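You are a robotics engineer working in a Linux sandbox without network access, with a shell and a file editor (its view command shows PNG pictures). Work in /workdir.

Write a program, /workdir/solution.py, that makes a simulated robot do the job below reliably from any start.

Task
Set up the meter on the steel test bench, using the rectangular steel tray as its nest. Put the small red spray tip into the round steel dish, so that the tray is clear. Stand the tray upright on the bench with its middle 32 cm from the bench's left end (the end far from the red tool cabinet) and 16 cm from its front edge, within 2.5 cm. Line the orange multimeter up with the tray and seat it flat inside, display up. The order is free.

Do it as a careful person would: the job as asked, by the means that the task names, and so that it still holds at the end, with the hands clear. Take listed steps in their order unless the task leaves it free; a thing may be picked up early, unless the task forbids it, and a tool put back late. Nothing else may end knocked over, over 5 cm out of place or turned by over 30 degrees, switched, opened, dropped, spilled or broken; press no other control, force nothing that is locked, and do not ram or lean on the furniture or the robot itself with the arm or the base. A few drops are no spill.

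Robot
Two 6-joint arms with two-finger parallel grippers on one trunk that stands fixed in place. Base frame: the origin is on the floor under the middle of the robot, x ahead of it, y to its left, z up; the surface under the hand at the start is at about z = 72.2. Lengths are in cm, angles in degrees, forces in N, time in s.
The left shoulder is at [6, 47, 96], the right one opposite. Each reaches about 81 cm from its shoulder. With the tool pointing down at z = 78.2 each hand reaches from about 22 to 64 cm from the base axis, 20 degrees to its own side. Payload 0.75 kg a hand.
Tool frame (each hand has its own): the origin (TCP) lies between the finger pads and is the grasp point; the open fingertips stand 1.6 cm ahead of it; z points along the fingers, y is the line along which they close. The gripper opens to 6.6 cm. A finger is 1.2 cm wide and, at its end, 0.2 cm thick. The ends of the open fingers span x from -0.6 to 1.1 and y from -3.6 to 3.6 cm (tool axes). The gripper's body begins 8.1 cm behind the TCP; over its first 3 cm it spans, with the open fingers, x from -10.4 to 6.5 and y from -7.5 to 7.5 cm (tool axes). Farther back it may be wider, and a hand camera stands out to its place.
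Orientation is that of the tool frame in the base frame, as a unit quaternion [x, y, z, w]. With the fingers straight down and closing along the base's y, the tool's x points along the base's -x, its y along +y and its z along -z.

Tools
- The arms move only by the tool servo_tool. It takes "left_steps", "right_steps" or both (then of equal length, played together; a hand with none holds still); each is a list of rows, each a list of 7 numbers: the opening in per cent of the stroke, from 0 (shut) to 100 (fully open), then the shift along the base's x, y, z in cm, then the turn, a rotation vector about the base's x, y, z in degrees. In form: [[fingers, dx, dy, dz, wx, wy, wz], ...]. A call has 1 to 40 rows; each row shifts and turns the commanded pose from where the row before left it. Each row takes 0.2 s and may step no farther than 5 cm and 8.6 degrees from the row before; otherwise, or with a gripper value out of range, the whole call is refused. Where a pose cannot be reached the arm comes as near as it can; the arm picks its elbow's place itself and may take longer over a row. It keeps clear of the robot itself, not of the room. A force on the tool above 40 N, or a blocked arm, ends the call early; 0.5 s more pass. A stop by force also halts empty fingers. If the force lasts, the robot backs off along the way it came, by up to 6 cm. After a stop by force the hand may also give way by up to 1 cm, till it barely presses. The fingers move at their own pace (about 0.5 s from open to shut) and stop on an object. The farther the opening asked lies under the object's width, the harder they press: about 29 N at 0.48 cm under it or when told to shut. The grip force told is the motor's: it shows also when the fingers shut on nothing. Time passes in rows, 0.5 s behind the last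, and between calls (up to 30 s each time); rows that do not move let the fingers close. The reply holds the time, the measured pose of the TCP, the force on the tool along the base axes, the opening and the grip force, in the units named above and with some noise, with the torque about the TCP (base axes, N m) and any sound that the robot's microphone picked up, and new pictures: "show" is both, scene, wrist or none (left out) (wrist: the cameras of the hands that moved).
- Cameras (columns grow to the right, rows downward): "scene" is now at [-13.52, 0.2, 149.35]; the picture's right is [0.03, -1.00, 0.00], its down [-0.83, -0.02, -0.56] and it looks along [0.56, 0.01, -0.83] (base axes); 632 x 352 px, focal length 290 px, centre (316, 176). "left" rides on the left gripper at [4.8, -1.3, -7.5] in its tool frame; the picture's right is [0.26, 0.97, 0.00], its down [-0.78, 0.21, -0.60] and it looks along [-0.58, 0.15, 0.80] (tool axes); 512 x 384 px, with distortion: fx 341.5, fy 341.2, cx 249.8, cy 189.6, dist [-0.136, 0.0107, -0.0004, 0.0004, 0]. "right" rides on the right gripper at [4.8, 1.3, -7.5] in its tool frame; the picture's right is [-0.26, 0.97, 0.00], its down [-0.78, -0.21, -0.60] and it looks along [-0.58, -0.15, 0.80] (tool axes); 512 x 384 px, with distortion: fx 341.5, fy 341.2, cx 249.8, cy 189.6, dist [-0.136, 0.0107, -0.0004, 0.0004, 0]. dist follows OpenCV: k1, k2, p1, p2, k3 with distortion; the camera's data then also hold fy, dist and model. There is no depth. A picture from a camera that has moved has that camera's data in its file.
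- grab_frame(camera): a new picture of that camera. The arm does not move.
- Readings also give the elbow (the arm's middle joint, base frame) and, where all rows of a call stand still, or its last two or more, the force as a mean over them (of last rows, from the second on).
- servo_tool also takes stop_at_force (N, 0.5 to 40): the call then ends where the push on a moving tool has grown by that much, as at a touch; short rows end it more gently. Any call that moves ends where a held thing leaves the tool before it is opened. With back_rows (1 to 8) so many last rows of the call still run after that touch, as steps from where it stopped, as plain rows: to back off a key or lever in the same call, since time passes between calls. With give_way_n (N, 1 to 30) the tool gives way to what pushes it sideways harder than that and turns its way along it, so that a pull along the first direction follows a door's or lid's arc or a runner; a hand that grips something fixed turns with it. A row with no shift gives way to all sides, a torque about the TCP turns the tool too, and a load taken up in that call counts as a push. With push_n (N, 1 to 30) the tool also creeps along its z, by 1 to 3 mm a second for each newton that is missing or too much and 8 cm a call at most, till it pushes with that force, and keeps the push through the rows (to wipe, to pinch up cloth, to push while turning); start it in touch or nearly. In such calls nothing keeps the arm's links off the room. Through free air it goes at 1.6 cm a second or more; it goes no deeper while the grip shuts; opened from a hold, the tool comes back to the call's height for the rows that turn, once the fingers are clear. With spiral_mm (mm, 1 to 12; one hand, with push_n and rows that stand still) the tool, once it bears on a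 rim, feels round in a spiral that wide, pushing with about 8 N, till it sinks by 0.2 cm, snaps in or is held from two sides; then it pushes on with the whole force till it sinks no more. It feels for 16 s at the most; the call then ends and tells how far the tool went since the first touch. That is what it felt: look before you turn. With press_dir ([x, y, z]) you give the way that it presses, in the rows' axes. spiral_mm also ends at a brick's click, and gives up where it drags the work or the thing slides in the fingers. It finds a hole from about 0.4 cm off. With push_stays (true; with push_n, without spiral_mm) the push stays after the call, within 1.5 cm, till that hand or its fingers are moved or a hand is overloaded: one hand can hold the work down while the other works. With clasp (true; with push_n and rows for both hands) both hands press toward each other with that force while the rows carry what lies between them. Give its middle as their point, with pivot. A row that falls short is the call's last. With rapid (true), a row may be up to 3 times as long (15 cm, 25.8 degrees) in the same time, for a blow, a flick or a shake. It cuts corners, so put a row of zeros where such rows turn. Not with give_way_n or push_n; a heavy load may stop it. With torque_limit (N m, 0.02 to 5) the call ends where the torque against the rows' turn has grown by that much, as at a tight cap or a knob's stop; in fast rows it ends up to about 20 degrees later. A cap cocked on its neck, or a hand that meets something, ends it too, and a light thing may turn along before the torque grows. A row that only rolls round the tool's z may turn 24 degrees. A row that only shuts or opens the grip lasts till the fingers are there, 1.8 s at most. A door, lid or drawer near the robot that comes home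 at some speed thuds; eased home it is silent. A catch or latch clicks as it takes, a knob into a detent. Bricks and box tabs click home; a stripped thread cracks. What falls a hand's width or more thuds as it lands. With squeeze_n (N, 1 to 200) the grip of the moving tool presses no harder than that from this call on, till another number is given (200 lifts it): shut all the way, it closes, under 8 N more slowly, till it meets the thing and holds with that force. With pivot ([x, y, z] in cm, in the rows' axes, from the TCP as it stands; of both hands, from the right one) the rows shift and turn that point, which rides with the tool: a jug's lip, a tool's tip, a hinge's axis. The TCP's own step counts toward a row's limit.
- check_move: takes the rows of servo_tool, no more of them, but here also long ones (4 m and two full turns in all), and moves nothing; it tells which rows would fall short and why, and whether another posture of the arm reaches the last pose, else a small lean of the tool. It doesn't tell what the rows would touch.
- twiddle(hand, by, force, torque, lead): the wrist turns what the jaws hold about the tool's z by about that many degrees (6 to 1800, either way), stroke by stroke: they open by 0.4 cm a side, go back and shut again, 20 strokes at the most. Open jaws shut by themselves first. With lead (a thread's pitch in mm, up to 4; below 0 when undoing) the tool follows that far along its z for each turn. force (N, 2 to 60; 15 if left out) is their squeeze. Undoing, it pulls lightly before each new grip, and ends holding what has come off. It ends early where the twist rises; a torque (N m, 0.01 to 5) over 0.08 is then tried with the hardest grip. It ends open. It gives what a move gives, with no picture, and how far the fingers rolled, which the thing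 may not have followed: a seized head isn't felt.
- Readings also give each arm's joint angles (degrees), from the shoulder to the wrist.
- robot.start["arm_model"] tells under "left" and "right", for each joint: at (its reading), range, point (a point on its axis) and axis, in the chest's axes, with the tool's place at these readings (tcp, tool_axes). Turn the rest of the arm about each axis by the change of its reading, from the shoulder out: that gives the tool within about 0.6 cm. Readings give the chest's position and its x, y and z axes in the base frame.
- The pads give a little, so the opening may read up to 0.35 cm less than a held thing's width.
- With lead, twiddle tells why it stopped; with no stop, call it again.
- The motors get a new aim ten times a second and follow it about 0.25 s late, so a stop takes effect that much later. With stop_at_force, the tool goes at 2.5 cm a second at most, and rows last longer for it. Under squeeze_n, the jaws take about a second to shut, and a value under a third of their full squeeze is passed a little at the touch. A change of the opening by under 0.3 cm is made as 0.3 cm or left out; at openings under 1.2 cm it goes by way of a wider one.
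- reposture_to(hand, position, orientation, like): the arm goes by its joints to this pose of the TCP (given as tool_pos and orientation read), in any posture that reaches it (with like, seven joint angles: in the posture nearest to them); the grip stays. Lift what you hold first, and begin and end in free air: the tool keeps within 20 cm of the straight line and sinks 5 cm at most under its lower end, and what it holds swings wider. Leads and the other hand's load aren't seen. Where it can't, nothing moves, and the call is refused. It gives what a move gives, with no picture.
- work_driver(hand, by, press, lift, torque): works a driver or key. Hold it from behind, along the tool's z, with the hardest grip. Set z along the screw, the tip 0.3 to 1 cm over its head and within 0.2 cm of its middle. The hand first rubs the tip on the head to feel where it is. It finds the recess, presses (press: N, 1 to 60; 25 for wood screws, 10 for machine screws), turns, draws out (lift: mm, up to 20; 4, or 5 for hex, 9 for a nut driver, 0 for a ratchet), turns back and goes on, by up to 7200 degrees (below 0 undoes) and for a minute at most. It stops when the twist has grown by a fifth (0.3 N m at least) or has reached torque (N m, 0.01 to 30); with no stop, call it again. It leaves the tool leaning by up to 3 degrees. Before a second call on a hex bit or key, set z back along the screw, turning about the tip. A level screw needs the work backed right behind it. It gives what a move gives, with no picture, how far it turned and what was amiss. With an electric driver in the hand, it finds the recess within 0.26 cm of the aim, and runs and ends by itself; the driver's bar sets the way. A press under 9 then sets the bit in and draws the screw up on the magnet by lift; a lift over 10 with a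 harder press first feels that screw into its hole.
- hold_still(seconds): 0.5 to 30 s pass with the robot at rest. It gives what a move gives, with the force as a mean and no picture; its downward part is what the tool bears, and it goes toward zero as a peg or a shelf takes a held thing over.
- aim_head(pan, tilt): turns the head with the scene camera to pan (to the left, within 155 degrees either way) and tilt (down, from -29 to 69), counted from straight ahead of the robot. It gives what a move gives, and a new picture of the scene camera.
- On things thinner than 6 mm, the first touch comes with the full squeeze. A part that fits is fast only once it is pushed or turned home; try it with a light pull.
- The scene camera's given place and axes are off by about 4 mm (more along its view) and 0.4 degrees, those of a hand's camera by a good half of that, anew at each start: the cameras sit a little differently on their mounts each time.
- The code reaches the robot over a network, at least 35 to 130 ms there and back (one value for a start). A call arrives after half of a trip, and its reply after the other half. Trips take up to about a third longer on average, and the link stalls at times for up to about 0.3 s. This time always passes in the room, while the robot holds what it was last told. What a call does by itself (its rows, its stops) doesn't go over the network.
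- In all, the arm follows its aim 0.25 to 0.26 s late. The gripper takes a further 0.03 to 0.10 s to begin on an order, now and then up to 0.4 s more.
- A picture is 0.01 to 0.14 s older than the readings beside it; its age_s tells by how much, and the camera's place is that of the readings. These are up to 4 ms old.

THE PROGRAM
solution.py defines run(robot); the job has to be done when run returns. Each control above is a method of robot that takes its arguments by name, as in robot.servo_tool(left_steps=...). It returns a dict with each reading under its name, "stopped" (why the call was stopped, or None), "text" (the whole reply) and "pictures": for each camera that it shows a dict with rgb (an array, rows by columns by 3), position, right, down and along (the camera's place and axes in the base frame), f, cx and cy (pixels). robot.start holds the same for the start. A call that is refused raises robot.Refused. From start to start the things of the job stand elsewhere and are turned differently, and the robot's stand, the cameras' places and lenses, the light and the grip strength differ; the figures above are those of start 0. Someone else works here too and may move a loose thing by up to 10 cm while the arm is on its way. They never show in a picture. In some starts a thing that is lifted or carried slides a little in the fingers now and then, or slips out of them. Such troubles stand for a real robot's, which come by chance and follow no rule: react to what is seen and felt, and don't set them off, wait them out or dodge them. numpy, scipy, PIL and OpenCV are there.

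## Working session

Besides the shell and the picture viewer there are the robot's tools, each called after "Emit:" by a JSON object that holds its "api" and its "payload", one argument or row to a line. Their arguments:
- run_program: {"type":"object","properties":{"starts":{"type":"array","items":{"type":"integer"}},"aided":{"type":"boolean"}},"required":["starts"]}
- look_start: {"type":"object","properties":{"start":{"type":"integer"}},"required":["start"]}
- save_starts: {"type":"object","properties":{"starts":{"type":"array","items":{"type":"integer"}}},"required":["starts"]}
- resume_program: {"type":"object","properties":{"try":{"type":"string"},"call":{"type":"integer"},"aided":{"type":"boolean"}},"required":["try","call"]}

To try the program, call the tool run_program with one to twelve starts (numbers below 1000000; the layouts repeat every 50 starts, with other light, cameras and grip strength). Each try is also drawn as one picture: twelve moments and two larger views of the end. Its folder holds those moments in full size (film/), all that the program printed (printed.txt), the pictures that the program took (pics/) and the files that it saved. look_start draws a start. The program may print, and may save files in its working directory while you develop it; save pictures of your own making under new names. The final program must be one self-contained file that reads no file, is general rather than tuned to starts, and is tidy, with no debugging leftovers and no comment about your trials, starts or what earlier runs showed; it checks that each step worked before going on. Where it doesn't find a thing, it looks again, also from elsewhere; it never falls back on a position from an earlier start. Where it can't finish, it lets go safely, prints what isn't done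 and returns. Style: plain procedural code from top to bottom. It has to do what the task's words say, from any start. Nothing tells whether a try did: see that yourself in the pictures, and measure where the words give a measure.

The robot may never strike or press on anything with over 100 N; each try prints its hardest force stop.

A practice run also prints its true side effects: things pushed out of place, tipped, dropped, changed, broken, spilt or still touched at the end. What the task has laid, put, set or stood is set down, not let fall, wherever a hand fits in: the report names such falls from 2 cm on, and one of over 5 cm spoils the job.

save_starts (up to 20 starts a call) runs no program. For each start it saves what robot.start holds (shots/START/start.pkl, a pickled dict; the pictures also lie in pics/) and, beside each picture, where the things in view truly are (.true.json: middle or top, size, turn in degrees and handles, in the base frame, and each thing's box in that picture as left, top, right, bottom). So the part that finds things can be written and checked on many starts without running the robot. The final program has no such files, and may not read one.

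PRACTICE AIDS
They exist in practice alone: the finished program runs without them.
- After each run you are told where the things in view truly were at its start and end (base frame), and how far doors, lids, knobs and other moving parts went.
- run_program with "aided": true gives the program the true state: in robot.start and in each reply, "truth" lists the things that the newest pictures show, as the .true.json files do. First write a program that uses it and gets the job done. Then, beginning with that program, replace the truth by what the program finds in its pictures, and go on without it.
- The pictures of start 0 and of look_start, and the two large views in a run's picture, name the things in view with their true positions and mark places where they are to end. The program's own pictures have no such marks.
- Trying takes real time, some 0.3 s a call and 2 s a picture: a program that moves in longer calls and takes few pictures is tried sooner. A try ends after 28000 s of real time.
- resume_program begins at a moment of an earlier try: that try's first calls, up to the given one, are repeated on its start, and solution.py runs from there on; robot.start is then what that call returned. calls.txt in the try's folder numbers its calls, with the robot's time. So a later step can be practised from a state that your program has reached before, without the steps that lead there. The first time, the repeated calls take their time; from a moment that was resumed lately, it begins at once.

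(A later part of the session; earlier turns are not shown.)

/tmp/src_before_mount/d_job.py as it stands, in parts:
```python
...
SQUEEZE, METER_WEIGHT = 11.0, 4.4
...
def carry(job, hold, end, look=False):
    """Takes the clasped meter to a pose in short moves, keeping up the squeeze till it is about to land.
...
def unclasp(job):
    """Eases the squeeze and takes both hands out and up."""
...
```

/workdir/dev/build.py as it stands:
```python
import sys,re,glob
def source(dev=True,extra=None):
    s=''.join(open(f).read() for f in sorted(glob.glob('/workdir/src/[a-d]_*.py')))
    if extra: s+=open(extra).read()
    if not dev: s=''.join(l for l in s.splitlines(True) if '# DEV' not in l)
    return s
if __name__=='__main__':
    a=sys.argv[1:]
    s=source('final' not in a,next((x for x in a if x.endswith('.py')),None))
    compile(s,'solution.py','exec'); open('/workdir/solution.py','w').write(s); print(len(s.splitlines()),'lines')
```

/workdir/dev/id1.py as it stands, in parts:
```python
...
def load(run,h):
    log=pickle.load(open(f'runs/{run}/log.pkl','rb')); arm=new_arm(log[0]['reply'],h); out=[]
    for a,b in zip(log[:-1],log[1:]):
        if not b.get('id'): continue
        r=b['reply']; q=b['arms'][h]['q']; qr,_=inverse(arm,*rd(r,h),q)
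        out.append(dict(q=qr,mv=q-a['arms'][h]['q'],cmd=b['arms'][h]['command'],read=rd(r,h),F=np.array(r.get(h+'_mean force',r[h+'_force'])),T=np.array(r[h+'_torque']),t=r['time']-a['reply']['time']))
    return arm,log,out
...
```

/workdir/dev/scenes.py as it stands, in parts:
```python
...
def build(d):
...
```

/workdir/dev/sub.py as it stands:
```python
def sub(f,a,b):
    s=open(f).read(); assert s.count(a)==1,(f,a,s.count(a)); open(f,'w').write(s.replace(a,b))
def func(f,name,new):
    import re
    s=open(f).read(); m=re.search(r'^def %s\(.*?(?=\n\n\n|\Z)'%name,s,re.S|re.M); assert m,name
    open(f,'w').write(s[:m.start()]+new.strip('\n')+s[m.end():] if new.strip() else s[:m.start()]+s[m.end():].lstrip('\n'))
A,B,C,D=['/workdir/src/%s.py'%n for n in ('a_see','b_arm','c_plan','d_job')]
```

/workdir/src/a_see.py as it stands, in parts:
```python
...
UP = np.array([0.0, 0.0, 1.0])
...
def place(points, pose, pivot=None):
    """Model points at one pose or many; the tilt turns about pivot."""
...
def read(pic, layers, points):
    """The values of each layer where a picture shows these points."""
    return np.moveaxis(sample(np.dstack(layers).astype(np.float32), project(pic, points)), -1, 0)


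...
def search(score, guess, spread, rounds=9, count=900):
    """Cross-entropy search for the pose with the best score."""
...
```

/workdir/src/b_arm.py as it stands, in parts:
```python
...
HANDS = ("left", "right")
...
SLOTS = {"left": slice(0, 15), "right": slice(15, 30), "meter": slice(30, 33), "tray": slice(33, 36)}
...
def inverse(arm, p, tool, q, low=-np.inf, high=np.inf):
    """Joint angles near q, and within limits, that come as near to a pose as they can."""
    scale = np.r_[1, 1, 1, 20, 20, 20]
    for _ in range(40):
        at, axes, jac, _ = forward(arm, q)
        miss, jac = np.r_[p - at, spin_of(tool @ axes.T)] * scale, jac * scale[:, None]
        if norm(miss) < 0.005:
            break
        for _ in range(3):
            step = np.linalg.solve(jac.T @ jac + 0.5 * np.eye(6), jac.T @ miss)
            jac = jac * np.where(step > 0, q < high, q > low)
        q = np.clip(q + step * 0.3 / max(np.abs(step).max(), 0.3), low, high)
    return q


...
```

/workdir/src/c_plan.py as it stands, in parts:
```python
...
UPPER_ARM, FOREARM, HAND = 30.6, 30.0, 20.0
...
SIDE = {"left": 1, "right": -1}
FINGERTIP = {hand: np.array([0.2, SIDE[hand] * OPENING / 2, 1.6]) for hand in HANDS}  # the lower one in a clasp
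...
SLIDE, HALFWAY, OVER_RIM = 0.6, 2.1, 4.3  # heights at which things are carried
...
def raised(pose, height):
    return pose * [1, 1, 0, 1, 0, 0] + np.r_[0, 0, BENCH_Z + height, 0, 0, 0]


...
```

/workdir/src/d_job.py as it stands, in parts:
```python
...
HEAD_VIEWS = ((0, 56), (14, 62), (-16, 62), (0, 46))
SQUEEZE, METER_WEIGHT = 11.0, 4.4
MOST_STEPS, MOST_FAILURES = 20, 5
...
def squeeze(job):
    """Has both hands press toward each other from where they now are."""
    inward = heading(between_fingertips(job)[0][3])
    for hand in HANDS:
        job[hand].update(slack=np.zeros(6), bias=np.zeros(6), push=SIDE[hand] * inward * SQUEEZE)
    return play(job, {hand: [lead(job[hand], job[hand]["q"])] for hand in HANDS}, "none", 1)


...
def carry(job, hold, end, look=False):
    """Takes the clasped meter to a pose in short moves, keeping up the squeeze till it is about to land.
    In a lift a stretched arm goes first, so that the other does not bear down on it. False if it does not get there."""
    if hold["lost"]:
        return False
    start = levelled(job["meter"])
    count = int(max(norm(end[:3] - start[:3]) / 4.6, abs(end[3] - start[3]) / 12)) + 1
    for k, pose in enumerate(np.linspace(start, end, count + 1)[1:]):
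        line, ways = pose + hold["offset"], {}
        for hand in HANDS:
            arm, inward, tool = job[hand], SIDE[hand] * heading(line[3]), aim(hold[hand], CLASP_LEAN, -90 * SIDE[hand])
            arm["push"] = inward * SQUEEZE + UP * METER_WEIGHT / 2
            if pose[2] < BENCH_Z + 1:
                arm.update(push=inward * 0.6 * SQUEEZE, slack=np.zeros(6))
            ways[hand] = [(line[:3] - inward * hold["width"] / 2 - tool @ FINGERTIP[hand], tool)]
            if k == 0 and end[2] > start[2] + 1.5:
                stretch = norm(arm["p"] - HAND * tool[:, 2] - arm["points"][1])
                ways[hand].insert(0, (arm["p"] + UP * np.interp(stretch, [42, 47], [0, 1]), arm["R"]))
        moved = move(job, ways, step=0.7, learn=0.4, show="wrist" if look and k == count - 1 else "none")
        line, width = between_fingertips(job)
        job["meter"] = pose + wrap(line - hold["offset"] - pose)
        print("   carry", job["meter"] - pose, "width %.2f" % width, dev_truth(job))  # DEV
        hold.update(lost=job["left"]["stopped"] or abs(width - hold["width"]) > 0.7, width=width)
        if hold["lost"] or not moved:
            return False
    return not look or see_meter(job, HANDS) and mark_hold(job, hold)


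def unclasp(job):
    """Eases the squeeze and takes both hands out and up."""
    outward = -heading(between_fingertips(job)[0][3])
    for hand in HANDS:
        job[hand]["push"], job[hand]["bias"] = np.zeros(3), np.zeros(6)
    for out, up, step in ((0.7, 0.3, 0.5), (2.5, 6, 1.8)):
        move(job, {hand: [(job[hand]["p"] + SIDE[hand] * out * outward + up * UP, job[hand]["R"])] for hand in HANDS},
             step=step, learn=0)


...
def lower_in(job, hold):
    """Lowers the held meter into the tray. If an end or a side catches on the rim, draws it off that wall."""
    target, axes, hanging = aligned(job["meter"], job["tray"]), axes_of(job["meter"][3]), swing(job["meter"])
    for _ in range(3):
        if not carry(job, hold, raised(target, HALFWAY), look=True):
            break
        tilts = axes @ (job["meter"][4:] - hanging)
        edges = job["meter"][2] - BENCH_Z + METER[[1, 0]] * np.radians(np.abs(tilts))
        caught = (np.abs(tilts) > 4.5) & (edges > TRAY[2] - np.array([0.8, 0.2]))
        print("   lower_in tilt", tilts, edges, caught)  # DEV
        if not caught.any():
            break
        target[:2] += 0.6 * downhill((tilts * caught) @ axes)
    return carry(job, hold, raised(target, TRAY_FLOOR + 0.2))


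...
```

```bash
cd /workdir; python3 - <<'E'
import glob,re,numpy as np
np.set_printoptions(precision=2,suppress=True,linewidth=200)
for f in sorted(glob.glob('runs/04[2-9]*/dev.txt')+glob.glob('runs/05*/dev.txt')):
    L=open(f).read().splitlines()
    idx=[i for i,l in enumerate(L) if 'carry_meter' in l]
    for i in idx:
        j=next((k for k in range(i,len(L)) if L[k].startswith('== done')),len(L)-1)
        S=L[i:j]
        holds=[l for l in S if l.startswith('   hold')]
        hz=[float(re.findall(r'[-\d.]+',h)[2]) for h in holds]
        li=[re.sub(r'\s+',' ',l[17:]) for l in S if 'lower_in' in l]
        w=[float(re.search(r'width ([\d.]+)',l).group(1)) for l in S if l.startswith('   carry ')]
        tr=[re.search(r'tray\(([-\d.]+) ([-\d.]+)',l) for l in S if l.startswith('   carry ')]
        tr=np.array([[float(m.group(1)),float(m.group(2))] for m in tr if m])
        print(f.split('/')[1],L[j][8:9],'hz',hz[:1],hz[1:2],hz[-1:],'w',w[-2:],'drag',(tr[-1]-tr[0]) if len(tr) else '',' | '.join(li).replace('False','-').replace('True','T'))
E
```

```text
043_start32 F hz [] [] [] w [] drag  
043_start32 T hz [2.97] [2.91] [2.97] w [10.19, 10.22] drag [0.1 0. ] [0.27 2.56] [2.27 2.45] [- -]
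043_start39 T hz [3.12] [3.13] [3.19] w [9.75, 9.76] drag [0. 0.] [ 0.02 -2.43] [2.2 2.41] [- -]
047_start132 T hz [3.04] [2.98] [2.99] w [10.1, 10.1] drag [0.  0.1] [0.49 0.88] [2.23 2.23] [- -]
047_start32 T hz [2.98] [2.92] [2.96] w [10.15, 10.13] drag [0.1 0.2] [ 0.01 -0.75] [2.15 2.21] [- -]
047_start51 T hz [3.13] [3.06] [3.67] w [10.24, 10.29] drag [0. 0.] [ 0.44 -5.59] [2.33 2.74] [- -]
047_start78 F hz [] [] [] w [] drag  
047_start78 F hz [] [] [] w [] drag  
047_start78 F hz [] [] [] w [] drag  
047_start78 F hz [] [] [] w [] drag  
047_start78 F hz [] [] [] w [] drag  
047_start81 F hz [] [] [] w [] drag  
047_start81 F hz [] [] [] w [] drag  
047_start81 F hz [] [] [] w [] drag  
047_start81 F hz [] [] [] w [] drag  
047_start81 F hz [] [] [] w [] drag  
047_start82 T hz [3.04] [3.01] [3.0] w [9.85, 9.82] drag [0.1 0. ] [-0.2 0.63] [2.3 2.33] [- -]
047_start86 T hz [3.15] [3.13] [3.11] w [9.65, 9.69] drag [0.1 0. ] [-0.57 -2.55] [2.3 2.44] [- -]
047_start89 T hz [2.99] [3.19] [3.2] w [9.78, 9.81] drag [0. 0.] [-0.14 -2.21] [2.22 2.39] [- -]
048_start81 T hz [3.08] [3.52] [3.62] w [9.98, 9.99] drag [0. 0.] [0.42 6.03] [2.43 2.89] [- -]
049_start116 T hz [2.98] [2.91] [2.91] w [9.78, 9.82] drag [0.  0.1] [ 0.19 -2.39] [2.17 2.34] [- -]
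049_start132 T hz [2.99] [2.93] [2.93] w [10.11, 10.11] drag [0. 0.] [0.66 1.31] [2.34 2.36] [- -]
049_start222 T hz [3.06] [3.02] [3.03] w [9.91, 9.94] drag [0.2 0.1] [-0.14 0.77] [1.97 2.01] [- -]
049_start78 T hz [3.13] [2.99] [3.04] w [9.76, 9.79] drag [0. 0.] [0.37 0.68] [2.38 2.38] [- -]
049_start81 T hz [3.03] [3.54] [3.56] w [10.04, 10.05] drag [0. 0.] [-0.4 2.99] [2.26 2.46] [- -]
049_start82 T hz [3.03] [2.99] [3.01] w [9.78, 9.87] drag [0.1 0. ] [1.25 2.55] [2.34 2.38] [- -]
049_start86 T hz [3.17] [3.16] [3.15] w [9.68, 9.68] drag [0. 0.] [-0.15 -2.91] [2.27 2.5 ] [- -]
049_start89 T hz [3.15] [3.19] [3.21] w [9.77, 9.78] drag [0. 0.] [ 0.09 -0.64] [2.11 2.16] [- -]
050_start252 T hz [3.09] [3.21] [3.68] w [9.77, 9.78] drag [0.1 0. ] [-0.16 -7.46] [2.36 2.97] [- -]
050_start253 T hz [3.08] [3.07] [3.18] w [9.75, 9.73] drag [0. 0.] [-0.62 0.57] [2.33 2.29] [- -]
050_start254 T hz [3.12] [3.06] [3.08] w [9.43, 9.5] drag [0. 0.] [0.94 1.87] [2.3 2.33] [- -]
050_start256 T hz [3.09] [3.18] [3.4] w [10.16, 10.2] drag [0. 0.] [-0.45 2.52] [2.28 2.43] [- -]
050_start259 T hz [3.15] [3.46] [3.64] w [9.54, 9.5] drag [0. 0.] [-2.39 7.08] [2.41 2.69] [- -]
050_start280 T hz [3.13] [3.39] [3.47] w [10.09, 10.11] drag [0. 0.] [-0.02 -2.76] [2.29 2.53] [- -]
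050_start283 T hz [3.09] [3.0] [3.01] w [9.8, 9.82] drag [0.  0.1] [-0.11 0.03] [2.16 2.15] [- -]
050_start284 F hz [3.09] [3.6] [3.81] w [9.89, 8.14] drag [0. 0.] [-0.34 -7.61] [2.29 2.9 ] [- -]
050_start285 T hz [3.08] [3.51] [3.59] w [9.71, 9.76] drag [0. 0.] [-0.22 4.03] [2.24 2.55] [- -]
050_start287 T hz [3.12] [3.04] [3.08] w [10.04, 10.01] drag [0. 0.] [0.65 0.04] [2.26 2.17] [- -]
050_start288 T hz [3.1] [3.06] [3.05] w [9.8, 9.81] drag [0.1 0. ] [0.75 1.71] [2.22 2.26] [- -]
050_start289 T hz [3.06] [3.31] [3.5] w [9.61, 9.64] drag [0.2 0.1] [-0.88 -3.22] [2.28 2.43] [- -]
051_start300 T hz [3.05] [2.98] [2.97] w [9.98, 9.97] drag [0. 0.] [ 0.39 -0.99] [2.39 2.42] [- -]
051_start301 T hz [3.38] [3.34] [3.32] w [10.02, 10.05] drag [ 0.1 -0.1] [ 0.03 -2.21] [2.04 2.22] [- -]
051_start305 T hz [3.12] [3.12] [3.14] w [9.89, 9.92] drag [0. 0.] [-0.23 1.64] [2.16 2.26] [- -]
051_start307 T hz [3.17] [3.06] [3.14] w [9.42, 9.39] drag [0. 0.] [0.26 0.6 ] [2.24 2.25] [- -]
051_start308 F hz [] [] [] w [] drag  
051_start308 T hz [3.04] [3.28] [3.3] w [9.99, 9.99] drag [0. 0.] [-0.69 -2.49] [2.29 2.41] [- -]
051_start310 T hz [3.17] [3.11] [3.11] w [9.65, 9.64] drag [0. 0.] [0.24 2.83] [2.23 2.44] [- -]
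051_start311 T hz [3.1] [3.25] [3.26] w [10.18, 10.23] drag [0.1 0. ] [-0.28 -1.75] [2.39 2.51] [- -]
051_start312 T hz [3.27] [3.22] [3.23] w [9.27, 9.2] drag [0. 0.] [-0.54 0.73] [2.26 2.25] [- -]
051_start313 T hz [3.0] [3.25] [3.28] w [10.13, 10.1] drag [0. 0.] [-0.01 -1.37] [2.07 2.18] [- -]
051_start314 T hz [3.19] [3.17] [3.14] w [9.77, 9.73] drag [0. 0.] [-0.28 1.94] [2.42 2.54] [- -]
051_start315 T hz [3.14] [3.12] [3.15] w [10.09, 10.15] drag [0. 0.] [-0.84 1.08] [2.32 2.29] [- -]
051_start317 T hz [3.07] [3.15] [3.15] w [9.89, 9.91] drag [0. 0.] [0.52 2.18] [2.4 2.51] [- -]
052_start201 T hz [3.07] [3.33] [3.42] w [10.05, 10.09] drag [0. 0.] [ 0.67 -4.37] [2.54 2.82] [- -]
052_start289 F hz [3.23] [3.56] [3.62] w [9.62, 7.98] drag [0. 0.] [ 0.02 -8.03] [2.23 2.91] [- -]
052_start310 T hz [3.15] [3.06] [3.19] w [9.68, 9.73] drag [-1.1  0.1] [6.54 0.1 ] [3.14 2.24] [ T -] | [6.66 0.87] [2.83 1.98] [ T -] | [ 6.97 -0.02] [3.05 2.08] [ T -]
052_start315 T hz [3.17] [3.13] [3.16] w [10.13, 10.21] drag [0. 0.] [-0.31 0.93] [2.24 2.28] [- -]
052_start318 T hz [3.05] [3.43] [3.63] w [10.19, 10.24] drag [0. 0.] [-0.77 4.85] [2.12 2.43] [- -]
052_start319 T hz [3.19] [3.07] [3.08] w [10.11, 10.1] drag [0.1 0. ] [ 0.06 -0.21] [2.28 2.29] [- -]
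052_start320 T hz [3.18] [3.14] [3.15] w [9.47, 9.5] drag [0. 0.] [-0.29 -1.83] [2.17 2.29] [- -]
052_start321 T hz [3.15] [3.08] [3.08] w [9.9, 9.92] drag [0. 0.] [-0.47 1.96] [2.28 2.38] [- -]
052_start322 T hz [3.2] [3.13] [3.13] w [9.44, 9.41] drag [0. 0.] [-0.11 1.51] [2.16 2.27] [- -]
052_start323 T hz [3.04] [3.02] [3.06] w [10.34, 10.27] drag [0.  0.1] [0.8 0.66] [2.11 2.05] [- -]
052_start324 T hz [3.06] [3.05] [3.05] w [9.74, 9.77] drag [0.  0.1] [ 0.39 -1.36] [2.28 2.34] [- -]
052_start326 T hz [3.05] [2.95] [2.96] w [10.13, 10.15] drag [0. 0.] [ 0.15 -0.28] [2.18 2.19] [- -]
```

```bash
cd /workdir; cat > dev/slip.py <<'E'
import glob,re,numpy as np,pickle,sys
sys.path.insert(0,'/workdir/dev')
import build
exec(build.source(False))
np.set_printoptions(precision=2,suppress=True,linewidth=200)
for f in sys.argv[1:]:
    L=open(f+'/dev.txt').read().splitlines()
    G=pickle.load(open(f+'/log.pkl','rb'))
    i=[i for i,l in enumerate(L) if 'carry_meter' in l]
    if not i: continue
    out=[];last=None;F=[]
    for l in L[i[-1]:]:
        m=re.match(r'   #(\d+)',l)
        if m: last=int(m.group(1))
        if l.startswith('   hold'):
            pose=np.array([float(x) for x in re.findall(r'\[([^]]*)\]',l)[1].split()])
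            k=last if out else last+2
            job=G[k]['job']
            R=(place(np.eye(3),pose)-pose[:3])
            h=[((job[h]['p']+job[h]['R']@FINGERTIP[h])-pose[:3])@R[2] for h in HANDS]
            out.append(h)
            if len(out)==1: st=[norm(job[h]['p']-HAND*job[h]['R'][:,2]-job[h]['points'][1]) for h in HANDS]; F=[G[k]['reply'][h+'_force'][1] for h in HANDS]; m0=pose[:2]
    out=np.array(out)
    print(f[5:],'L',out[[0,1,2,-1],0],'R',out[[0,1,2,-1],1],'stretch',np.array(st).round(),'Fy',np.array(F).round(),m0.round())
E
python3 dev/slip.py runs/049* runs/05[012]*
```

```text
049_start116 L [2.93 2.82 2.82 2.81] R [3.04 3.01 3.05 3.01] stretch [44. 32.] Fy [ 16. -18.] [31. -8.]
049_start132 L [3.02 2.95 2.9  2.95] R [2.97 2.88 2.89 2.91] stretch [45. 32.] Fy [ 20. -17.] [32. -8.]
049_start222 L [3.15 3.06 3.04 3.04] R [2.96 2.97 3.   3.  ] stretch [43. 40.] Fy [ 16. -17.] [36. -1.]
049_start78 L [3.15 3.   3.02 3.05] R [3.1  2.96 3.05 3.04] stretch [45. 34.] Fy [ 15. -12.] [33. -9.]
049_start81 L [3.15 3.19 3.13 3.27] R [2.92 3.89 4.   3.87] stretch [48. 32.] Fy [ 12. -18.] [ 34. -11.]
049_start82 L [3.12 3.09 3.09 3.14] R [2.94 2.9  2.9  2.89] stretch [44. 31.] Fy [ 12. -18.] [31. -9.]
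049_start86 L [3.15 3.11 3.09 3.08] R [3.19 3.17 3.22 3.25] stretch [47. 32.] Fy [ 13. -17.] [ 34. -11.]
049_start89 L [3.09 3.05 3.02 3.1 ] R [3.2  3.36 3.31 3.31] stretch [45. 31.] Fy [ 17. -16.] [ 31. -11.]
050_start252 L [3.09 3.03 3.08 3.09] R [3.09 3.43 4.22 4.34] stretch [44. 34.] Fy [ 14. -16.] [32. -9.]
050_start253 L [3.07 3.03 3.02 3.02] R [3.09 3.13 3.32 3.33] stretch [45. 32.] Fy [ 17. -16.] [ 31. -10.]
050_start254 L [3.14 3.06 3.09 3.11] R [3.1  3.07 3.06 3.05] stretch [45. 31.] Fy [ 18. -20.] [ 30. -10.]
050_start256 L [3.18 3.08 3.   3.1 ] R [2.99 3.37 3.77 3.7 ] stretch [46. 30.] Fy [ 18. -14.] [ 30. -11.]
050_start259 L [3.25 3.21 3.26 3.33] R [3.04 3.74 3.79 4.  ] stretch [46. 31.] Fy [ 15. -19.] [ 32. -10.]
050_start280 L [3.22 3.21 3.17 3.15] R [3.03 3.61 3.84 3.8 ] stretch [47. 30.] Fy [  6. -20.] [ 31. -12.]
050_start283 L [3.13 3.06 2.92 3.02] R [3.04 2.96 3.   2.98] stretch [44. 34.] Fy [ 11. -19.] [32. -6.]
050_start284 L [3.26 3.16 3.13 3.15] R [2.93 4.05 4.5  4.47] stretch [44. 31.] Fy [ 17. -15.] [30. -9.]
050_start285 L [3.1  3.08 3.07 3.08] R [3.06 3.97 4.02 4.08] stretch [47. 29.] Fy [ 10. -13.] [ 29. -12.]
050_start287 L [3.12 3.04 2.94 2.99] R [3.13 3.04 3.2  3.17] stretch [45. 28.] Fy [ 19. -19.] [ 29. -11.]
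050_start288 L [3.15 3.05 2.93 2.97] R [3.06 3.04 3.13 3.11] stretch [44. 30.] Fy [ 16. -18.] [30. -9.]
050_start289 L [3.11 3.02 3.02 3.08] R [3.02 3.61 3.59 3.92] stretch [45. 32.] Fy [ 20. -14.] [ 30. -11.]
051_start300 L [3.08 3.04 2.99 2.95] R [3.03 2.93 2.95 2.99] stretch [44. 32.] Fy [ 20. -17.] [31. -8.]
051_start301 L [3.58 3.53 3.5  3.38] R [3.18 3.14 3.25 3.29] stretch [48. 37.] Fy [ 14. -15.] [ 39. -10.]
051_start305 L [3.26 3.19 3.24 3.22] R [2.99 3.04 3.03 3.06] stretch [46. 31.] Fy [ 16. -15.] [ 31. -11.]
051_start307 L [3.22 3.13 3.12 3.2 ] R [3.12 3.   3.09 3.08] stretch [43. 37.] Fy [ 20. -16.] [35. -4.]
051_start308 L [3.09 3.02 3.13 3.07] R [2.99 3.55 3.5  3.52] stretch [46. 30.] Fy [ 18. -17.] [ 31. -10.]
051_start310 L [3.21 3.11 3.09 3.09] R [3.13 3.1  3.18 3.11] stretch [44. 34.] Fy [ 21. -16.] [32. -7.]
051_start311 L [3.19 3.14 3.23 3.2 ] R [3.02 3.33 3.3  3.29] stretch [44. 30.] Fy [ 15. -15.] [29. -9.]
051_start312 L [3.34 3.2  3.2  3.24] R [3.19 3.24 3.21 3.21] stretch [46. 30.] Fy [ 17. -17.] [ 30. -11.]
051_start313 L [3.04 2.95 2.91 2.96] R [2.96 3.62 3.64 3.6 ] stretch [44. 32.] Fy [ 17. -14.] [31. -9.]
051_start314 L [3.25 3.18 3.16 3.15] R [3.13 3.14 3.19 3.12] stretch [44. 31.] Fy [ 17. -12.] [ 30. -10.]
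051_start315 L [3.22 3.2  3.22 3.26] R [3.07 3.04 3.03 3.04] stretch [45. 31.] Fy [ 10. -17.] [ 30. -10.]
051_start317 L [3.1  3.02 2.97 2.98] R [3.04 3.24 3.3  3.31] stretch [45. 30.] Fy [  9. -14.] [ 30. -10.]
052_start201 L [3.1  3.07 3.03 3.1 ] R [3.05 3.64 3.81 3.8 ] stretch [48. 35.] Fy [ 19. -13.] [ 36. -10.]
052_start289 L [3.39 3.21 3.22 3.25] R [3.07 3.92 3.93 4.01] stretch [45. 30.] Fy [ 10. -21.] [ 30. -10.]
052_start310 L [3.19 3.08 3.08 3.27] R [3.11 3.04 3.06 3.1 ] stretch [43. 31.] Fy [ 15. -16.] [30. -8.]
052_start315 L [3.3  3.25 3.31 3.27] R [3.03 3.   3.03 3.01] stretch [45. 30.] Fy [ 11. -16.] [30. -9.]
052_start318 L [3.15 3.08 3.07 3.07] R [2.95 3.86 4.26 4.23] stretch [46. 33.] Fy [ 14. -18.] [34. -9.]
052_start319 L [3.29 3.14 3.07 3.06] R [3.1  2.99 3.11 3.1 ] stretch [45. 30.] Fy [ 25. -16.] [ 30. -10.]
052_start320 L [3.36 3.24 3.24 3.26] R [3.01 3.01 3.08 3.05] stretch [45. 31.] Fy [ 22. -18.] [ 31. -10.]
052_start321 L [3.17 3.09 3.12 3.12] R [3.13 3.1  3.08 3.05] stretch [45. 29.] Fy [ 18. -17.] [ 29. -11.]
052_start322 L [3.26 3.19 3.15 3.17] R [3.15 3.09 3.1  3.09] stretch [41. 39.] Fy [ 19. -16.] [35. -2.]
052_start323 L [3.12 2.98 2.97 3.  ] R [2.97 3.05 3.07 3.12] stretch [44. 32.] Fy [ 14. -14.] [32. -9.]
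052_start324 L [3.04 3.02 3.   2.98] R [3.08 3.09 3.13 3.14] stretch [46. 31.] Fy [ 14. -18.] [ 32. -10.]
052_start326 L [3.05 2.89 2.86 2.92] R [3.04 3.   3.06 2.99] stretch [45. 29.] Fy [ 12. -15.] [ 30. -11.]
```

```bash
cd /workdir; ls dev | tr '\n' ' '; grep -l "def run" dev/*.py; head -5 runs/052_start318/calls.txt; grep -n "carry_meter" -A22 runs/052_start318/dev.txt | cut -c1-200; sed -n 33,50p runs/052_start318/calls.txt | cut -c1-200
```

```text
S.py act.py act_old.py ba.pkl ba.py ba2.py build.py cal.pkl camerr.py chk.py data.py devhead.py ex1.py ex10.py ex11.py ex12.py ex13.py ex14.py ex2.py ex20.py ex21.py ex22.py ex3.py ex4.py ex5.py ex6.py ex7.py ex8.py ex9.py fitj.py fitj2.py fitj3.py fitk.py g1.py g2.py ge.py h1.py h2.py hw.py id1.py id2.pkl id2.py id3.py id4.py k2.py k3.py k4.py k5.py k6.py kin.py lay.py lib.py list.py mont.py p1.py p10.py p11.py p2.py p3.py p4.py p5.py p6.py p7.py p8.py p9.py pf0.py pf1.py pf2.py pf3.py pf4.py pf5.py pf6.py pf7.py pf8.py pf9.py q1.py q2.py q3.py q4.py q5.py q6.py rep.sh scenes.py see.py see2.py slip.py sub.py t1.py t2.py t20.py t21.py t22.py tp.py tp2.py tp3.py traycases.pkl v1.py v10.py v11.py v2.py v3.py v4.py v5.py v6.py v7.py v8.py v9.py w1.py w2.py w3.py w4.py w5.py w6.py w7.py x1.py x2.py x3.py x4.py x5.py x6.py x7.py x8.py x9.py y1.py y2.py y3.py y4.py y5.py y6.py y7.py y8.py y9.py z1.py z10.py z11.py z12.py z13.py z14.py z15.py z2.py z3.py z4.py z5.py z6.py z7.py z8.py z9.py dev/ex1.py
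dev/ex2.py
dev/ex22.py
dev/ex3.py
dev/ex4.py
dev/ex5.py
dev/ex6.py
dev/ex7.py
dev/ex8.py
dev/ex9.py
1 3.4 s servo_tool
2 4.8 s aim_head
3 11.1 s servo_tool
4 14.4 s servo_tool
5 16.4 s servo_tool
72:   carry_meter [0.85] {'lost': False, 'left': np.float64(-85.4349233233194), 'right': np.float64(84.5650766766806)}
73-   #35 l [-0.01 -0.17  0.12] [  8.  60. -25.] F17 r [0.11 0.03 0.06] [  7.  53. -60.] F12
74-   observe left meter [ 0.08 -0.21 -0.26  0.83 -0.38  0.28] view 0.99 found 1.00 chi 2.1 [0.2  0.13 0.22 0.65 0.55 0.79]
75-   observe right meter [-0.11  0.35 -0.11 -0.01  0.29 -0.32] view 0.99 found 0.86 chi 1.0 [0.23 0.15 0.23 0.72 0.71 0.88]
76-   #36 l [ 0.08 -0.15 -0.12] [ 92.  26. -20.] F4 r [-0.14 -0.28 -0.16] [ 93.  40. -48.] F6
77-   observe left meter [ 0.01 -0.14  0.17 -0.09 -0.29 -0.  ] view 0.75 found 1.00 chi 0.3 [0.12 0.08 0.25 0.5  0.74 0.76]
78-   observe right meter [ 0.01 -0.02  0.2  -0.18 -0.14 -0.42] view 0.75 found 0.83 chi 0.6 [0.14 0.11 0.3  0.59 0.93 1.11]
79-   #37 l [-0.02 -0.1  -0.13] [101.  26. -29.] F14 r [ 0.07 -0.17 -0.01] [104.  40. -59.] F13
80-   observe left meter [-0.04  0.02  0.06  0.07  0.04 -0.09] view 0.75 found 1.00 chi 0.2 [0.08 0.08 0.15 0.43 0.52 0.54]
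81-   observe right meter [-0.05 -0.03  0.06 -0.34 -0.25 -0.5 ] view 0.75 found 0.87 chi 0.8 [0.1  0.1  0.18 0.5  0.61 0.76]
82-   #38 l [-0.04 -0.16  0.06] [103.  26. -31.] F14 r [-0.01 -0.21 -0.16] [106.  40. -62.] F14
83-   #39 l [-0.14 -0.15 -0.01] [103.  26. -31.] F15 r [ 0.08 -0.14 -0.09] [106.  40. -62.] F13
84-   #40 r [-0.17  0.32  0.16] [107.  39. -61.] F18
85-   hold [ 0.48  0.1   3.05 -0.11  0.    0.  ] width 10.17 [ 34.23  -9.15  72.2  -88.27   0.    -0.  ] tip(64.7 8.9 75.0 -59 0) tray(41.6 4.6 73.9 -91 0) meter(34.4 -9.0 75.0 -88 0)
86-   #43 l [-0.16  0.19 -0.92] [ 93.  25. -20.] F14 r [-0.17  0.11  0.32] [ 98.  37. -51.] F20
87-   carry [ 0.19 -0.2   0.3  -0.05  0.    0.  ] width 10.15 tip(64.7 8.9 75.0 -59 0) tray(41.5 4.6 73.9 -91 0) meter(34.6 -9.1 79.1 -88 12)
88-   see_meter [ 34.23  -8.12  76.69 -88.44  11.27   0.37] 0.7307692307692307 0.8842105263157894 [0.15 0.15 0.15 0.55 0.51 0.57]
89-   see_meter [ 34.43  -8.47  76.4  -88.04  11.84  -0.43] 0.6692307692307692 0.9770114942528736 [0.13 0.12 0.1  0.33 0.64 0.7 ]
90-   hold [ 0.52 -0.25  3.43 -0.29  0.    0.  ] width 10.15 [ 34.4   -8.38  76.48 -88.14  11.32  -0.22] tip(64.7 8.9 75.0 -59 0) tray(41.5 4.6 73.9 -91 0) meter(34.6 -9.1 79.1 -88 12)
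91-   #44 l [-0.42 -0.17 -0.32] [ 92.  29. -23.] F15 r [ 0.3  -0.17  0.04] [ 93.  36. -42.] F29
92-   carry [ 0.08  0.13  0.14 -4.09  0.    0.  ] width 10.19 tip(64.7 8.9 75.0 -59 0) tray(41.5 4.6 73.9 -91 0) meter(36.4 -5.6 79.3 -93 7)
93-   #45 l [-0.32 -0.27  0.01] [ 91.  32. -26.] F17 r [ 0.46 -0.31 -0.1 ] [ 90.  34. -36.] F26
94-   carry [-0.06  0.28  0.05 -4.39  0.    0.  ] width 10.19 tip(64.7 8.9 75.0 -59 0) tray(41.5 4.6 73.9 -91 0) meter(38.2 -2.1 79.1 -93 6)
33 85.4 s servo_tool
34 86.5 s aim_head
35 93.7 s servo_tool
36 99.1 s servo_tool
37 100.9 s servo_tool
38 102.5 s servo_tool
39 103.7 s servo_tool
40 105.0 s servo_tool
41 106.0 s servo_tool
42 107.1 s servo_tool
43 109.7 s servo_tool
44 112.1 s servo_tool
45 114.1 s servo_tool
46 116.2 s servo_tool
47 118.2 s servo_tool
48 120.0 s servo_tool
49 122.5 s servo_tool
50 124.2 s servo_tool
```

```bash
cd /workdir; cp -r src /tmp/src_before_firm; python3 - <<'E'
import sys; sys.path.insert(0,'dev')
from sub import *
sub(D,"SQUEEZE, METER_WEIGHT = 11.0, 4.4","METER_WEIGHT = 4.4\nLIFT_SQUEEZE, SQUEEZE = 14.5, 11.5  # sideways the joints' friction adds to it")
sub(D,"push=SIDE[hand] * inward * SQUEEZE)","push=SIDE[hand] * inward * LIFT_SQUEEZE)")
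sub(D,'''        line, ways = pose + hold["offset"], {}
''','''        line, ways, lifting = pose + hold["offset"], {}, k == 0 and end[2] > start[2] + 1.5
''')
sub(D,'''arm["push"] = inward * SQUEEZE + UP''','''arm["push"] = inward * (LIFT_SQUEEZE if lifting else SQUEEZE) + UP''')
sub(D,'''            if k == 0 and end[2] > start[2] + 1.5:
''','''            if lifting:
''')
sub(D,'''    for _ in range(3):
        if not carry(job, hold, raised(target, HALFWAY), look=True):
            break
''','''    for tries_left in (2, 1, 0):
        if not carry(job, hold, raised(target, HALFWAY), look=True) or not tries_left:
            break
''')
sub(D,"target[:2] += 0.6 * downhill","target[:2] += 0.5 * downhill")
sub(D,'''    unclasp(job)
    return done
''','''    unclasp(job)
    job["doubt"][SLOTS["tray"], SLOTS["tray"]] += np.diag([0.5, 0.5, 3])  # it may have been nudged
    return done
''')
E
python3 dev/build.py
```

```text
1533 lines
```

Emit:
{"api": "run_program", "payload": {
  "starts": [81,252,259,284,285,289,201,318],
  "aided": true
}}

```text
start 81: the program ran to its end; ended at 197 s after 68 calls; force stops 0; side effects: none; picture: runs/053_start81/film.png
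truly, at the start (base frame, cm): red spray tip middle [42.0, 14.2, 74.0], turned -90.0 degrees; parts dish top [63.4, -5.2, 73.6], turned -164.0 degrees; steel drip tray middle [42.0, 14.2, 73.9], turned -90.0 degrees; the steel test bench top [47.0, 10.0, 72.2], turned -90.0 degrees; orange multimeter middle [36.2, -19.7, 75.0], turned -86.0 degrees; drip tray top [42.0, 14.2, 72.6], turned -90.0 degrees; brass hose nipple middle [32.0, -41.2, 73.9], turned -50.0 degrees; steel parts dish middle [63.4, -5.2, 74.3], turned -164.0 degrees; black spray gun middle [55.3, -31.5, 73.8], turned -80.0 degrees
truly, at the end (base frame, cm): red spray tip middle [62.2, -6.4, 75.0], turned -110.0 degrees; parts dish top [63.4, -5.2, 73.6], turned -164.0 degrees; steel drip tray middle [41.9, 4.5, 73.9], turned -91.0 degrees; the steel test bench top [47.0, 10.0, 72.2], turned -90.0 degrees; orange multimeter middle [41.8, 4.6, 75.4], turned -91.0 degrees; brass hose nipple middle [32.0, -41.2, 73.9], turned -50.0 degrees; motor shaft middle [37.8, -64.4, 83.5], turned to 0.0 degrees (shut 0.0, open 360.0); brass hose union middle [46.0, -47.2, 73.7], turned -110.0 degrees
truly, parts that move: motor shaft turns from 0 (shut) to 360 (open) degrees: 0 at the start, 0 to 0 on the way, 0 at the end
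FTTTTT Done.

start 252: the program ran to its end; ended at 178 s after 64 calls; force stops 0; side effects: none; picture: runs/053_start252/film.png
truly, at the start (base frame, cm): red spray tip middle [39.8, 22.0, 74.0], turned -90.0 degrees; parts dish top [59.8, 7.0, 73.6], turned -90.0 degrees; steel drip tray middle [39.8, 22.0, 73.9], turned -90.0 degrees; the steel test bench top [37.0, 15.0, 72.2], turned -90.0 degrees; orange multimeter middle [28.1, -8.9, 75.0], turned 38.0 degrees; drip tray top [39.8, 22.0, 72.6], turned -90.0 degrees; steel parts dish middle [59.8, 7.0, 74.3], turned -90.0 degrees; black spray gun middle [53.1, -23.7, 73.8], turned -80.0 degrees; brass hose nipple middle [22.0, -36.2, 73.9], turned -50.0 degrees; black filter housing middle [69.8, -18.3, 76.6], turned -90.0 degrees; brass hose union middle [43.8, -39.4, 73.7], turned -110.0 degrees
truly, at the end (base frame, cm): red spray tip middle [59.7, 6.9, 75.0], turned -10.0 degrees; parts dish top [59.8, 7.0, 73.6], turned -90.0 degrees; steel drip tray middle [31.5, 10.0, 73.9], turned -89.0 degrees; the steel test bench top [37.0, 15.0, 72.2], turned -90.0 degrees; orange multimeter middle [31.6, 10.1, 75.4], turned 91.0 degrees; motor shaft middle [27.8, -59.4, 83.5], turned to 0.0 degrees (shut 0.0, open 360.0); brass hose nipple middle [22.0, -36.2, 73.9], turned -50.0 degrees; brass hose union middle [43.8, -39.4, 73.7], turned -110.0 degrees; speed dial of the drive middle [67.5, -59.6, 113.9], turned to 0.0 degrees (shut 0.0, open 240.0); run key of the drive middle [67.5, -58.4, 118.9], slid to -0.0 (shut 0.0, open 0.4)
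truly, parts that move: motor shaft turns from 0 (shut) to 360 (open) degrees: 0 at the start, 0 to 0 on the way, 0 at the end; speed dial of the drive turns from 0 (shut) to 240 (open) degrees: 0 at the start, 0 to 0 on the way, 0 at the end; run key of the drive slides from 0 (shut) to 4 (open) mm: -0 at the start, -0 to -0 on the way, -0 at the end
TTTTT Done.

start 259: the program ran to its end; ended at 212 s after 73 calls; force stops 0; side effects: none; picture: runs/053_start259/film.png
truly, at the start (base frame, cm): red spray tip middle [42.0, 20.7, 74.0], turned -90.0 degrees; parts dish top [62.6, 14.0, 73.6], turned 160.0 degrees; steel drip tray middle [42.0, 20.7, 73.9], turned -90.0 degrees; the steel test bench top [47.0, 10.0, 72.2], turned -90.0 degrees; orange multimeter middle [33.7, -18.1, 75.0], turned -53.0 degrees; drip tray top [42.0, 20.7, 72.6], turned -90.0 degrees; steel parts dish middle [62.6, 14.0, 74.3], turned 160.0 degrees
truly, at the end (base frame, cm): red spray tip middle [64.0, 14.1, 75.0], turned -25.0 degrees; parts dish top [62.6, 14.0, 73.6], turned 160.0 degrees; steel drip tray middle [42.3, 5.0, 73.9], turned -90.0 degrees; the steel test bench top [47.0, 10.0, 72.2], turned -90.0 degrees; orange multimeter middle [42.1, 5.0, 75.4], turned -90.0 degrees; brass hose nipple middle [32.0, -41.2, 73.9], turned -50.0 degrees; motor shaft middle [37.8, -64.4, 83.5], turned to 0.0 degrees (shut 0.0, open 360.0); brass hose union middle [46.0, -40.6, 73.7], turned -110.0 degrees
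truly, parts that move: motor shaft turns from 0 (shut) to 360 (open) degrees: 0 at the start, 0 to 0 on the way, 0 at the end
TTTTTT Done.

start 284: the program ran to its end; ended at 201 s after 68 calls; force stops 0; side effects: none; picture: runs/053_start284/film.png
truly, at the start (base frame, cm): red spray tip middle [37.0, 19.4, 74.0], turned -90.0 degrees; parts dish top [58.3, 8.3, 73.6], turned -13.0 degrees; steel drip tray middle [37.0, 19.4, 73.9], turned -90.0 degrees; the steel test bench top [42.0, 10.0, 72.2], turned -90.0 degrees; orange multimeter middle [28.8, -11.8, 75.0], turned 41.0 degrees; drip tray top [37.0, 19.4, 72.6], turned -90.0 degrees; steel parts dish middle [58.3, 8.3, 74.3], turned -13.0 degrees; black spray gun middle [50.3, -26.3, 73.8], turned -80.0 degrees; black filter housing middle [67.0, -21.0, 76.6], turned -90.0 degrees; brass hose nipple middle [27.0, -41.2, 73.9], turned -50.0 degrees; brass hose union middle [41.0, -42.0, 73.7], turned -110.0 degrees
truly, at the end (base frame, cm): red spray tip middle [57.8, 9.8, 75.0], turned -58.0 degrees; parts dish top [58.3, 8.3, 73.6], turned -13.0 degrees; steel drip tray middle [36.8, 4.9, 73.9], turned -90.0 degrees; the steel test bench top [42.0, 10.0, 72.2], turned -90.0 degrees; orange multimeter middle [36.8, 5.2, 75.4], turned 87.0 degrees; brass hose nipple middle [27.0, -41.2, 73.9], turned -50.0 degrees; motor shaft middle [32.8, -64.4, 83.5], turned to 0.0 degrees (shut 0.0, open 360.0); brass hose union middle [41.0, -42.0, 73.7], turned -110.0 degrees; black spray gun middle [50.3, -26.3, 73.8], turned -80.0 degrees
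truly, parts that move: motor shaft turns from 0 (shut) to 360 (open) degrees: 0 at the start, 0 to 0 on the way, 0 at the end
FTTTTT Done.

start 285: the program ran to its end; ended at 246 s after 89 calls; force stops 1, the hardest at 40 N; side effects: none; picture: runs/053_start285/film.png
truly, at the start (base frame, cm): red spray tip middle [39.2, 17.0, 74.0], turned -90.0 degrees; parts dish top [53.8, -4.3, 73.6], turned 72.0 degrees; steel drip tray middle [39.2, 17.0, 73.9], turned -90.0 degrees; the steel test bench top [37.0, 10.0, 72.2], turned -90.0 degrees; orange multimeter middle [31.8, -19.5, 75.0], turned -120.0 degrees; drip tray top [39.2, 17.0, 72.6], turned -90.0 degrees; steel parts dish middle [53.8, -4.3, 74.3], turned 72.0 degrees; black spray gun middle [52.5, -28.7, 73.8], turned -80.0 degrees
truly, at the end (base frame, cm): red spray tip middle [54.1, -4.0, 75.0], turned -112.0 degrees; parts dish top [53.8, -4.3, 73.6], turned 72.0 degrees; steel drip tray middle [31.9, 4.8, 73.9], turned -89.0 degrees; the steel test bench top [37.0, 10.0, 72.2], turned -90.0 degrees; orange multimeter middle [32.0, 4.7, 75.4], turned -90.0 degrees; motor shaft middle [27.8, -64.4, 83.5], turned to 0.0 degrees (shut 0.0, open 360.0); brass hose union middle [43.2, -44.4, 73.7], turned -110.0 degrees; black spray gun middle [52.5, -28.7, 73.8], turned -80.0 degrees
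truly, parts that move: motor shaft turns from 0 (shut) to 360 (open) degrees: 0 at the start, 0 to 0 on the way, 0 at the end; drive isolator turns from 0 (shut) to 90 (open) degrees: 0 at the start, 0 to 0 on the way, 0 at the end
FTTTTSFT Done.

start 289: the program ran to its end; ended at 368 s after 127 calls; force stops 1, the hardest at 40 N; side effects: none; picture: runs/053_start289/film.png
truly, at the start (base frame, cm): red spray tip middle [40.8, 17.0, 74.0], turned -90.0 degrees; parts dish top [60.8, 2.0, 73.6], turned -90.0 degrees; steel drip tray middle [40.8, 17.0, 73.9], turned -90.0 degrees; the steel test bench top [42.0, 10.0, 72.2], turned -90.0 degrees; orange multimeter middle [30.9, -13.4, 75.0], turned 173.0 degrees; drip tray top [40.8, 17.0, 72.6], turned -90.0 degrees; steel parts dish middle [60.8, 2.0, 74.3], turned -90.0 degrees; brass hose nipple middle [27.0, -41.2, 73.9], turned -50.0 degrees; drive isolator middle [73.6, -16.1, 120.9], turned to 0.0 degrees (shut 0.0, open 90.0); black spray gun middle [54.1, -28.7, 73.8], turned -80.0 degrees
truly, at the end (base frame, cm): red spray tip middle [59.9, 2.9, 75.0], turned -30.0 degrees; parts dish top [60.8, 2.0, 73.6], turned -90.0 degrees; steel drip tray middle [36.5, 4.9, 73.9], turned -90.0 degrees; the steel test bench top [42.0, 10.0, 72.2], turned -90.0 degrees; orange multimeter middle [36.5, 5.0, 75.4], turned 90.0 degrees; brass hose nipple middle [27.0, -41.2, 73.9], turned -50.0 degrees; motor shaft middle [32.8, -64.4, 83.5], turned to 0.0 degrees (shut 0.0, open 360.0); brass hose union middle [44.8, -44.4, 73.7], turned -110.0 degrees
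truly, parts that move: drive isolator turns from 0 (shut) to 90 (open) degrees: 0 at the start, 0 to 0 on the way, 0 at the end; motor shaft turns from 0 (shut) to 360 (open) degrees: 0 at the start, 0 to 0 on the way, 0 at the end
TTTTTFTTTSFT Done.

start 201: the program ran to its end; ended at 281 s after 117 calls; force stops 5, the hardest at 40 N; side effects: none; picture: runs/053_start201/film.png
truly, at the start (base frame, cm): red spray tip middle [47.0, 20.5, 74.0], turned -90.0 degrees; parts dish top [67.1, 14.0, 73.6], turned -113.0 degrees; steel drip tray middle [47.0, 20.5, 73.9], turned -90.0 degrees; the steel test bench top [52.0, 10.0, 72.2], turned -90.0 degrees; orange multimeter middle [38.0, -13.0, 75.0], turned 77.0 degrees; drip tray top [47.0, 20.5, 72.6], turned -90.0 degrees; steel parts dish middle [67.1, 14.0, 74.3], turned -113.0 degrees
truly, at the end (base frame, cm): red spray tip middle [66.0, 15.7, 75.0], turned -58.0 degrees; parts dish top [67.1, 14.0, 73.6], turned -113.0 degrees; steel drip tray middle [46.5, 5.0, 73.9], turned -91.0 degrees; the steel test bench top [52.0, 10.0, 72.2], turned -90.0 degrees; orange multimeter middle [36.4, -7.8, 75.0], turned 96.0 degrees; drip tray top [46.5, 5.0, 72.6], turned -91.0 degrees; brass hose nipple middle [37.0, -41.2, 73.9], turned -50.0 degrees; motor shaft middle [42.8, -64.4, 83.5], turned to 0.0 degrees (shut 0.0, open 360.0); brass hose union middle [51.0, -40.9, 73.7], turned -110.0 degrees
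truly, parts that move: motor shaft turns from 0 (shut) to 360 (open) degrees: 0 at the start, 0 to 0 on the way, 0 at the end
TTTTSFSFSFSFSF Not done: the meter is not seated in the tray

start 318: the program ran to its end; ended at 182 s after 63 calls; force stops 0; side effects: none; picture: runs/053_start318/film.png
truly, at the start (base frame, cm): red spray tip middle [42.0, 20.5, 74.0], turned -90.0 degrees; parts dish top [63.6, 8.9, 73.6], turned -4.0 degrees; steel drip tray middle [42.0, 20.5, 73.9], turned -90.0 degrees; the steel test bench top [47.0, 10.0, 72.2], turned -90.0 degrees; orange multimeter middle [34.4, -15.3, 75.0], turned -89.0 degrees; drip tray top [42.0, 20.5, 72.6], turned -90.0 degrees
truly, at the end (base frame, cm): red spray tip middle [64.4, 8.6, 75.0], turned -30.0 degrees; parts dish top [63.6, 8.9, 73.6], turned -4.0 degrees; steel drip tray middle [41.7, 4.7, 73.9], turned -91.0 degrees; the steel test bench top [47.0, 10.0, 72.2], turned -90.0 degrees; orange multimeter middle [41.8, 4.8, 75.4], turned -90.0 degrees; brass hose nipple middle [32.0, -41.2, 73.9], turned -50.0 degrees; motor shaft middle [37.8, -64.4, 83.5], turned to 0.0 degrees (shut 0.0, open 360.0); brass hose union middle [46.0, -40.8, 73.7], turned -110.0 degrees
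truly, parts that move: motor shaft turns from 0 (shut) to 360 (open) degrees: 0 at the start, 0 to 0 on the way, 0 at the end
TTTTT Done.
```

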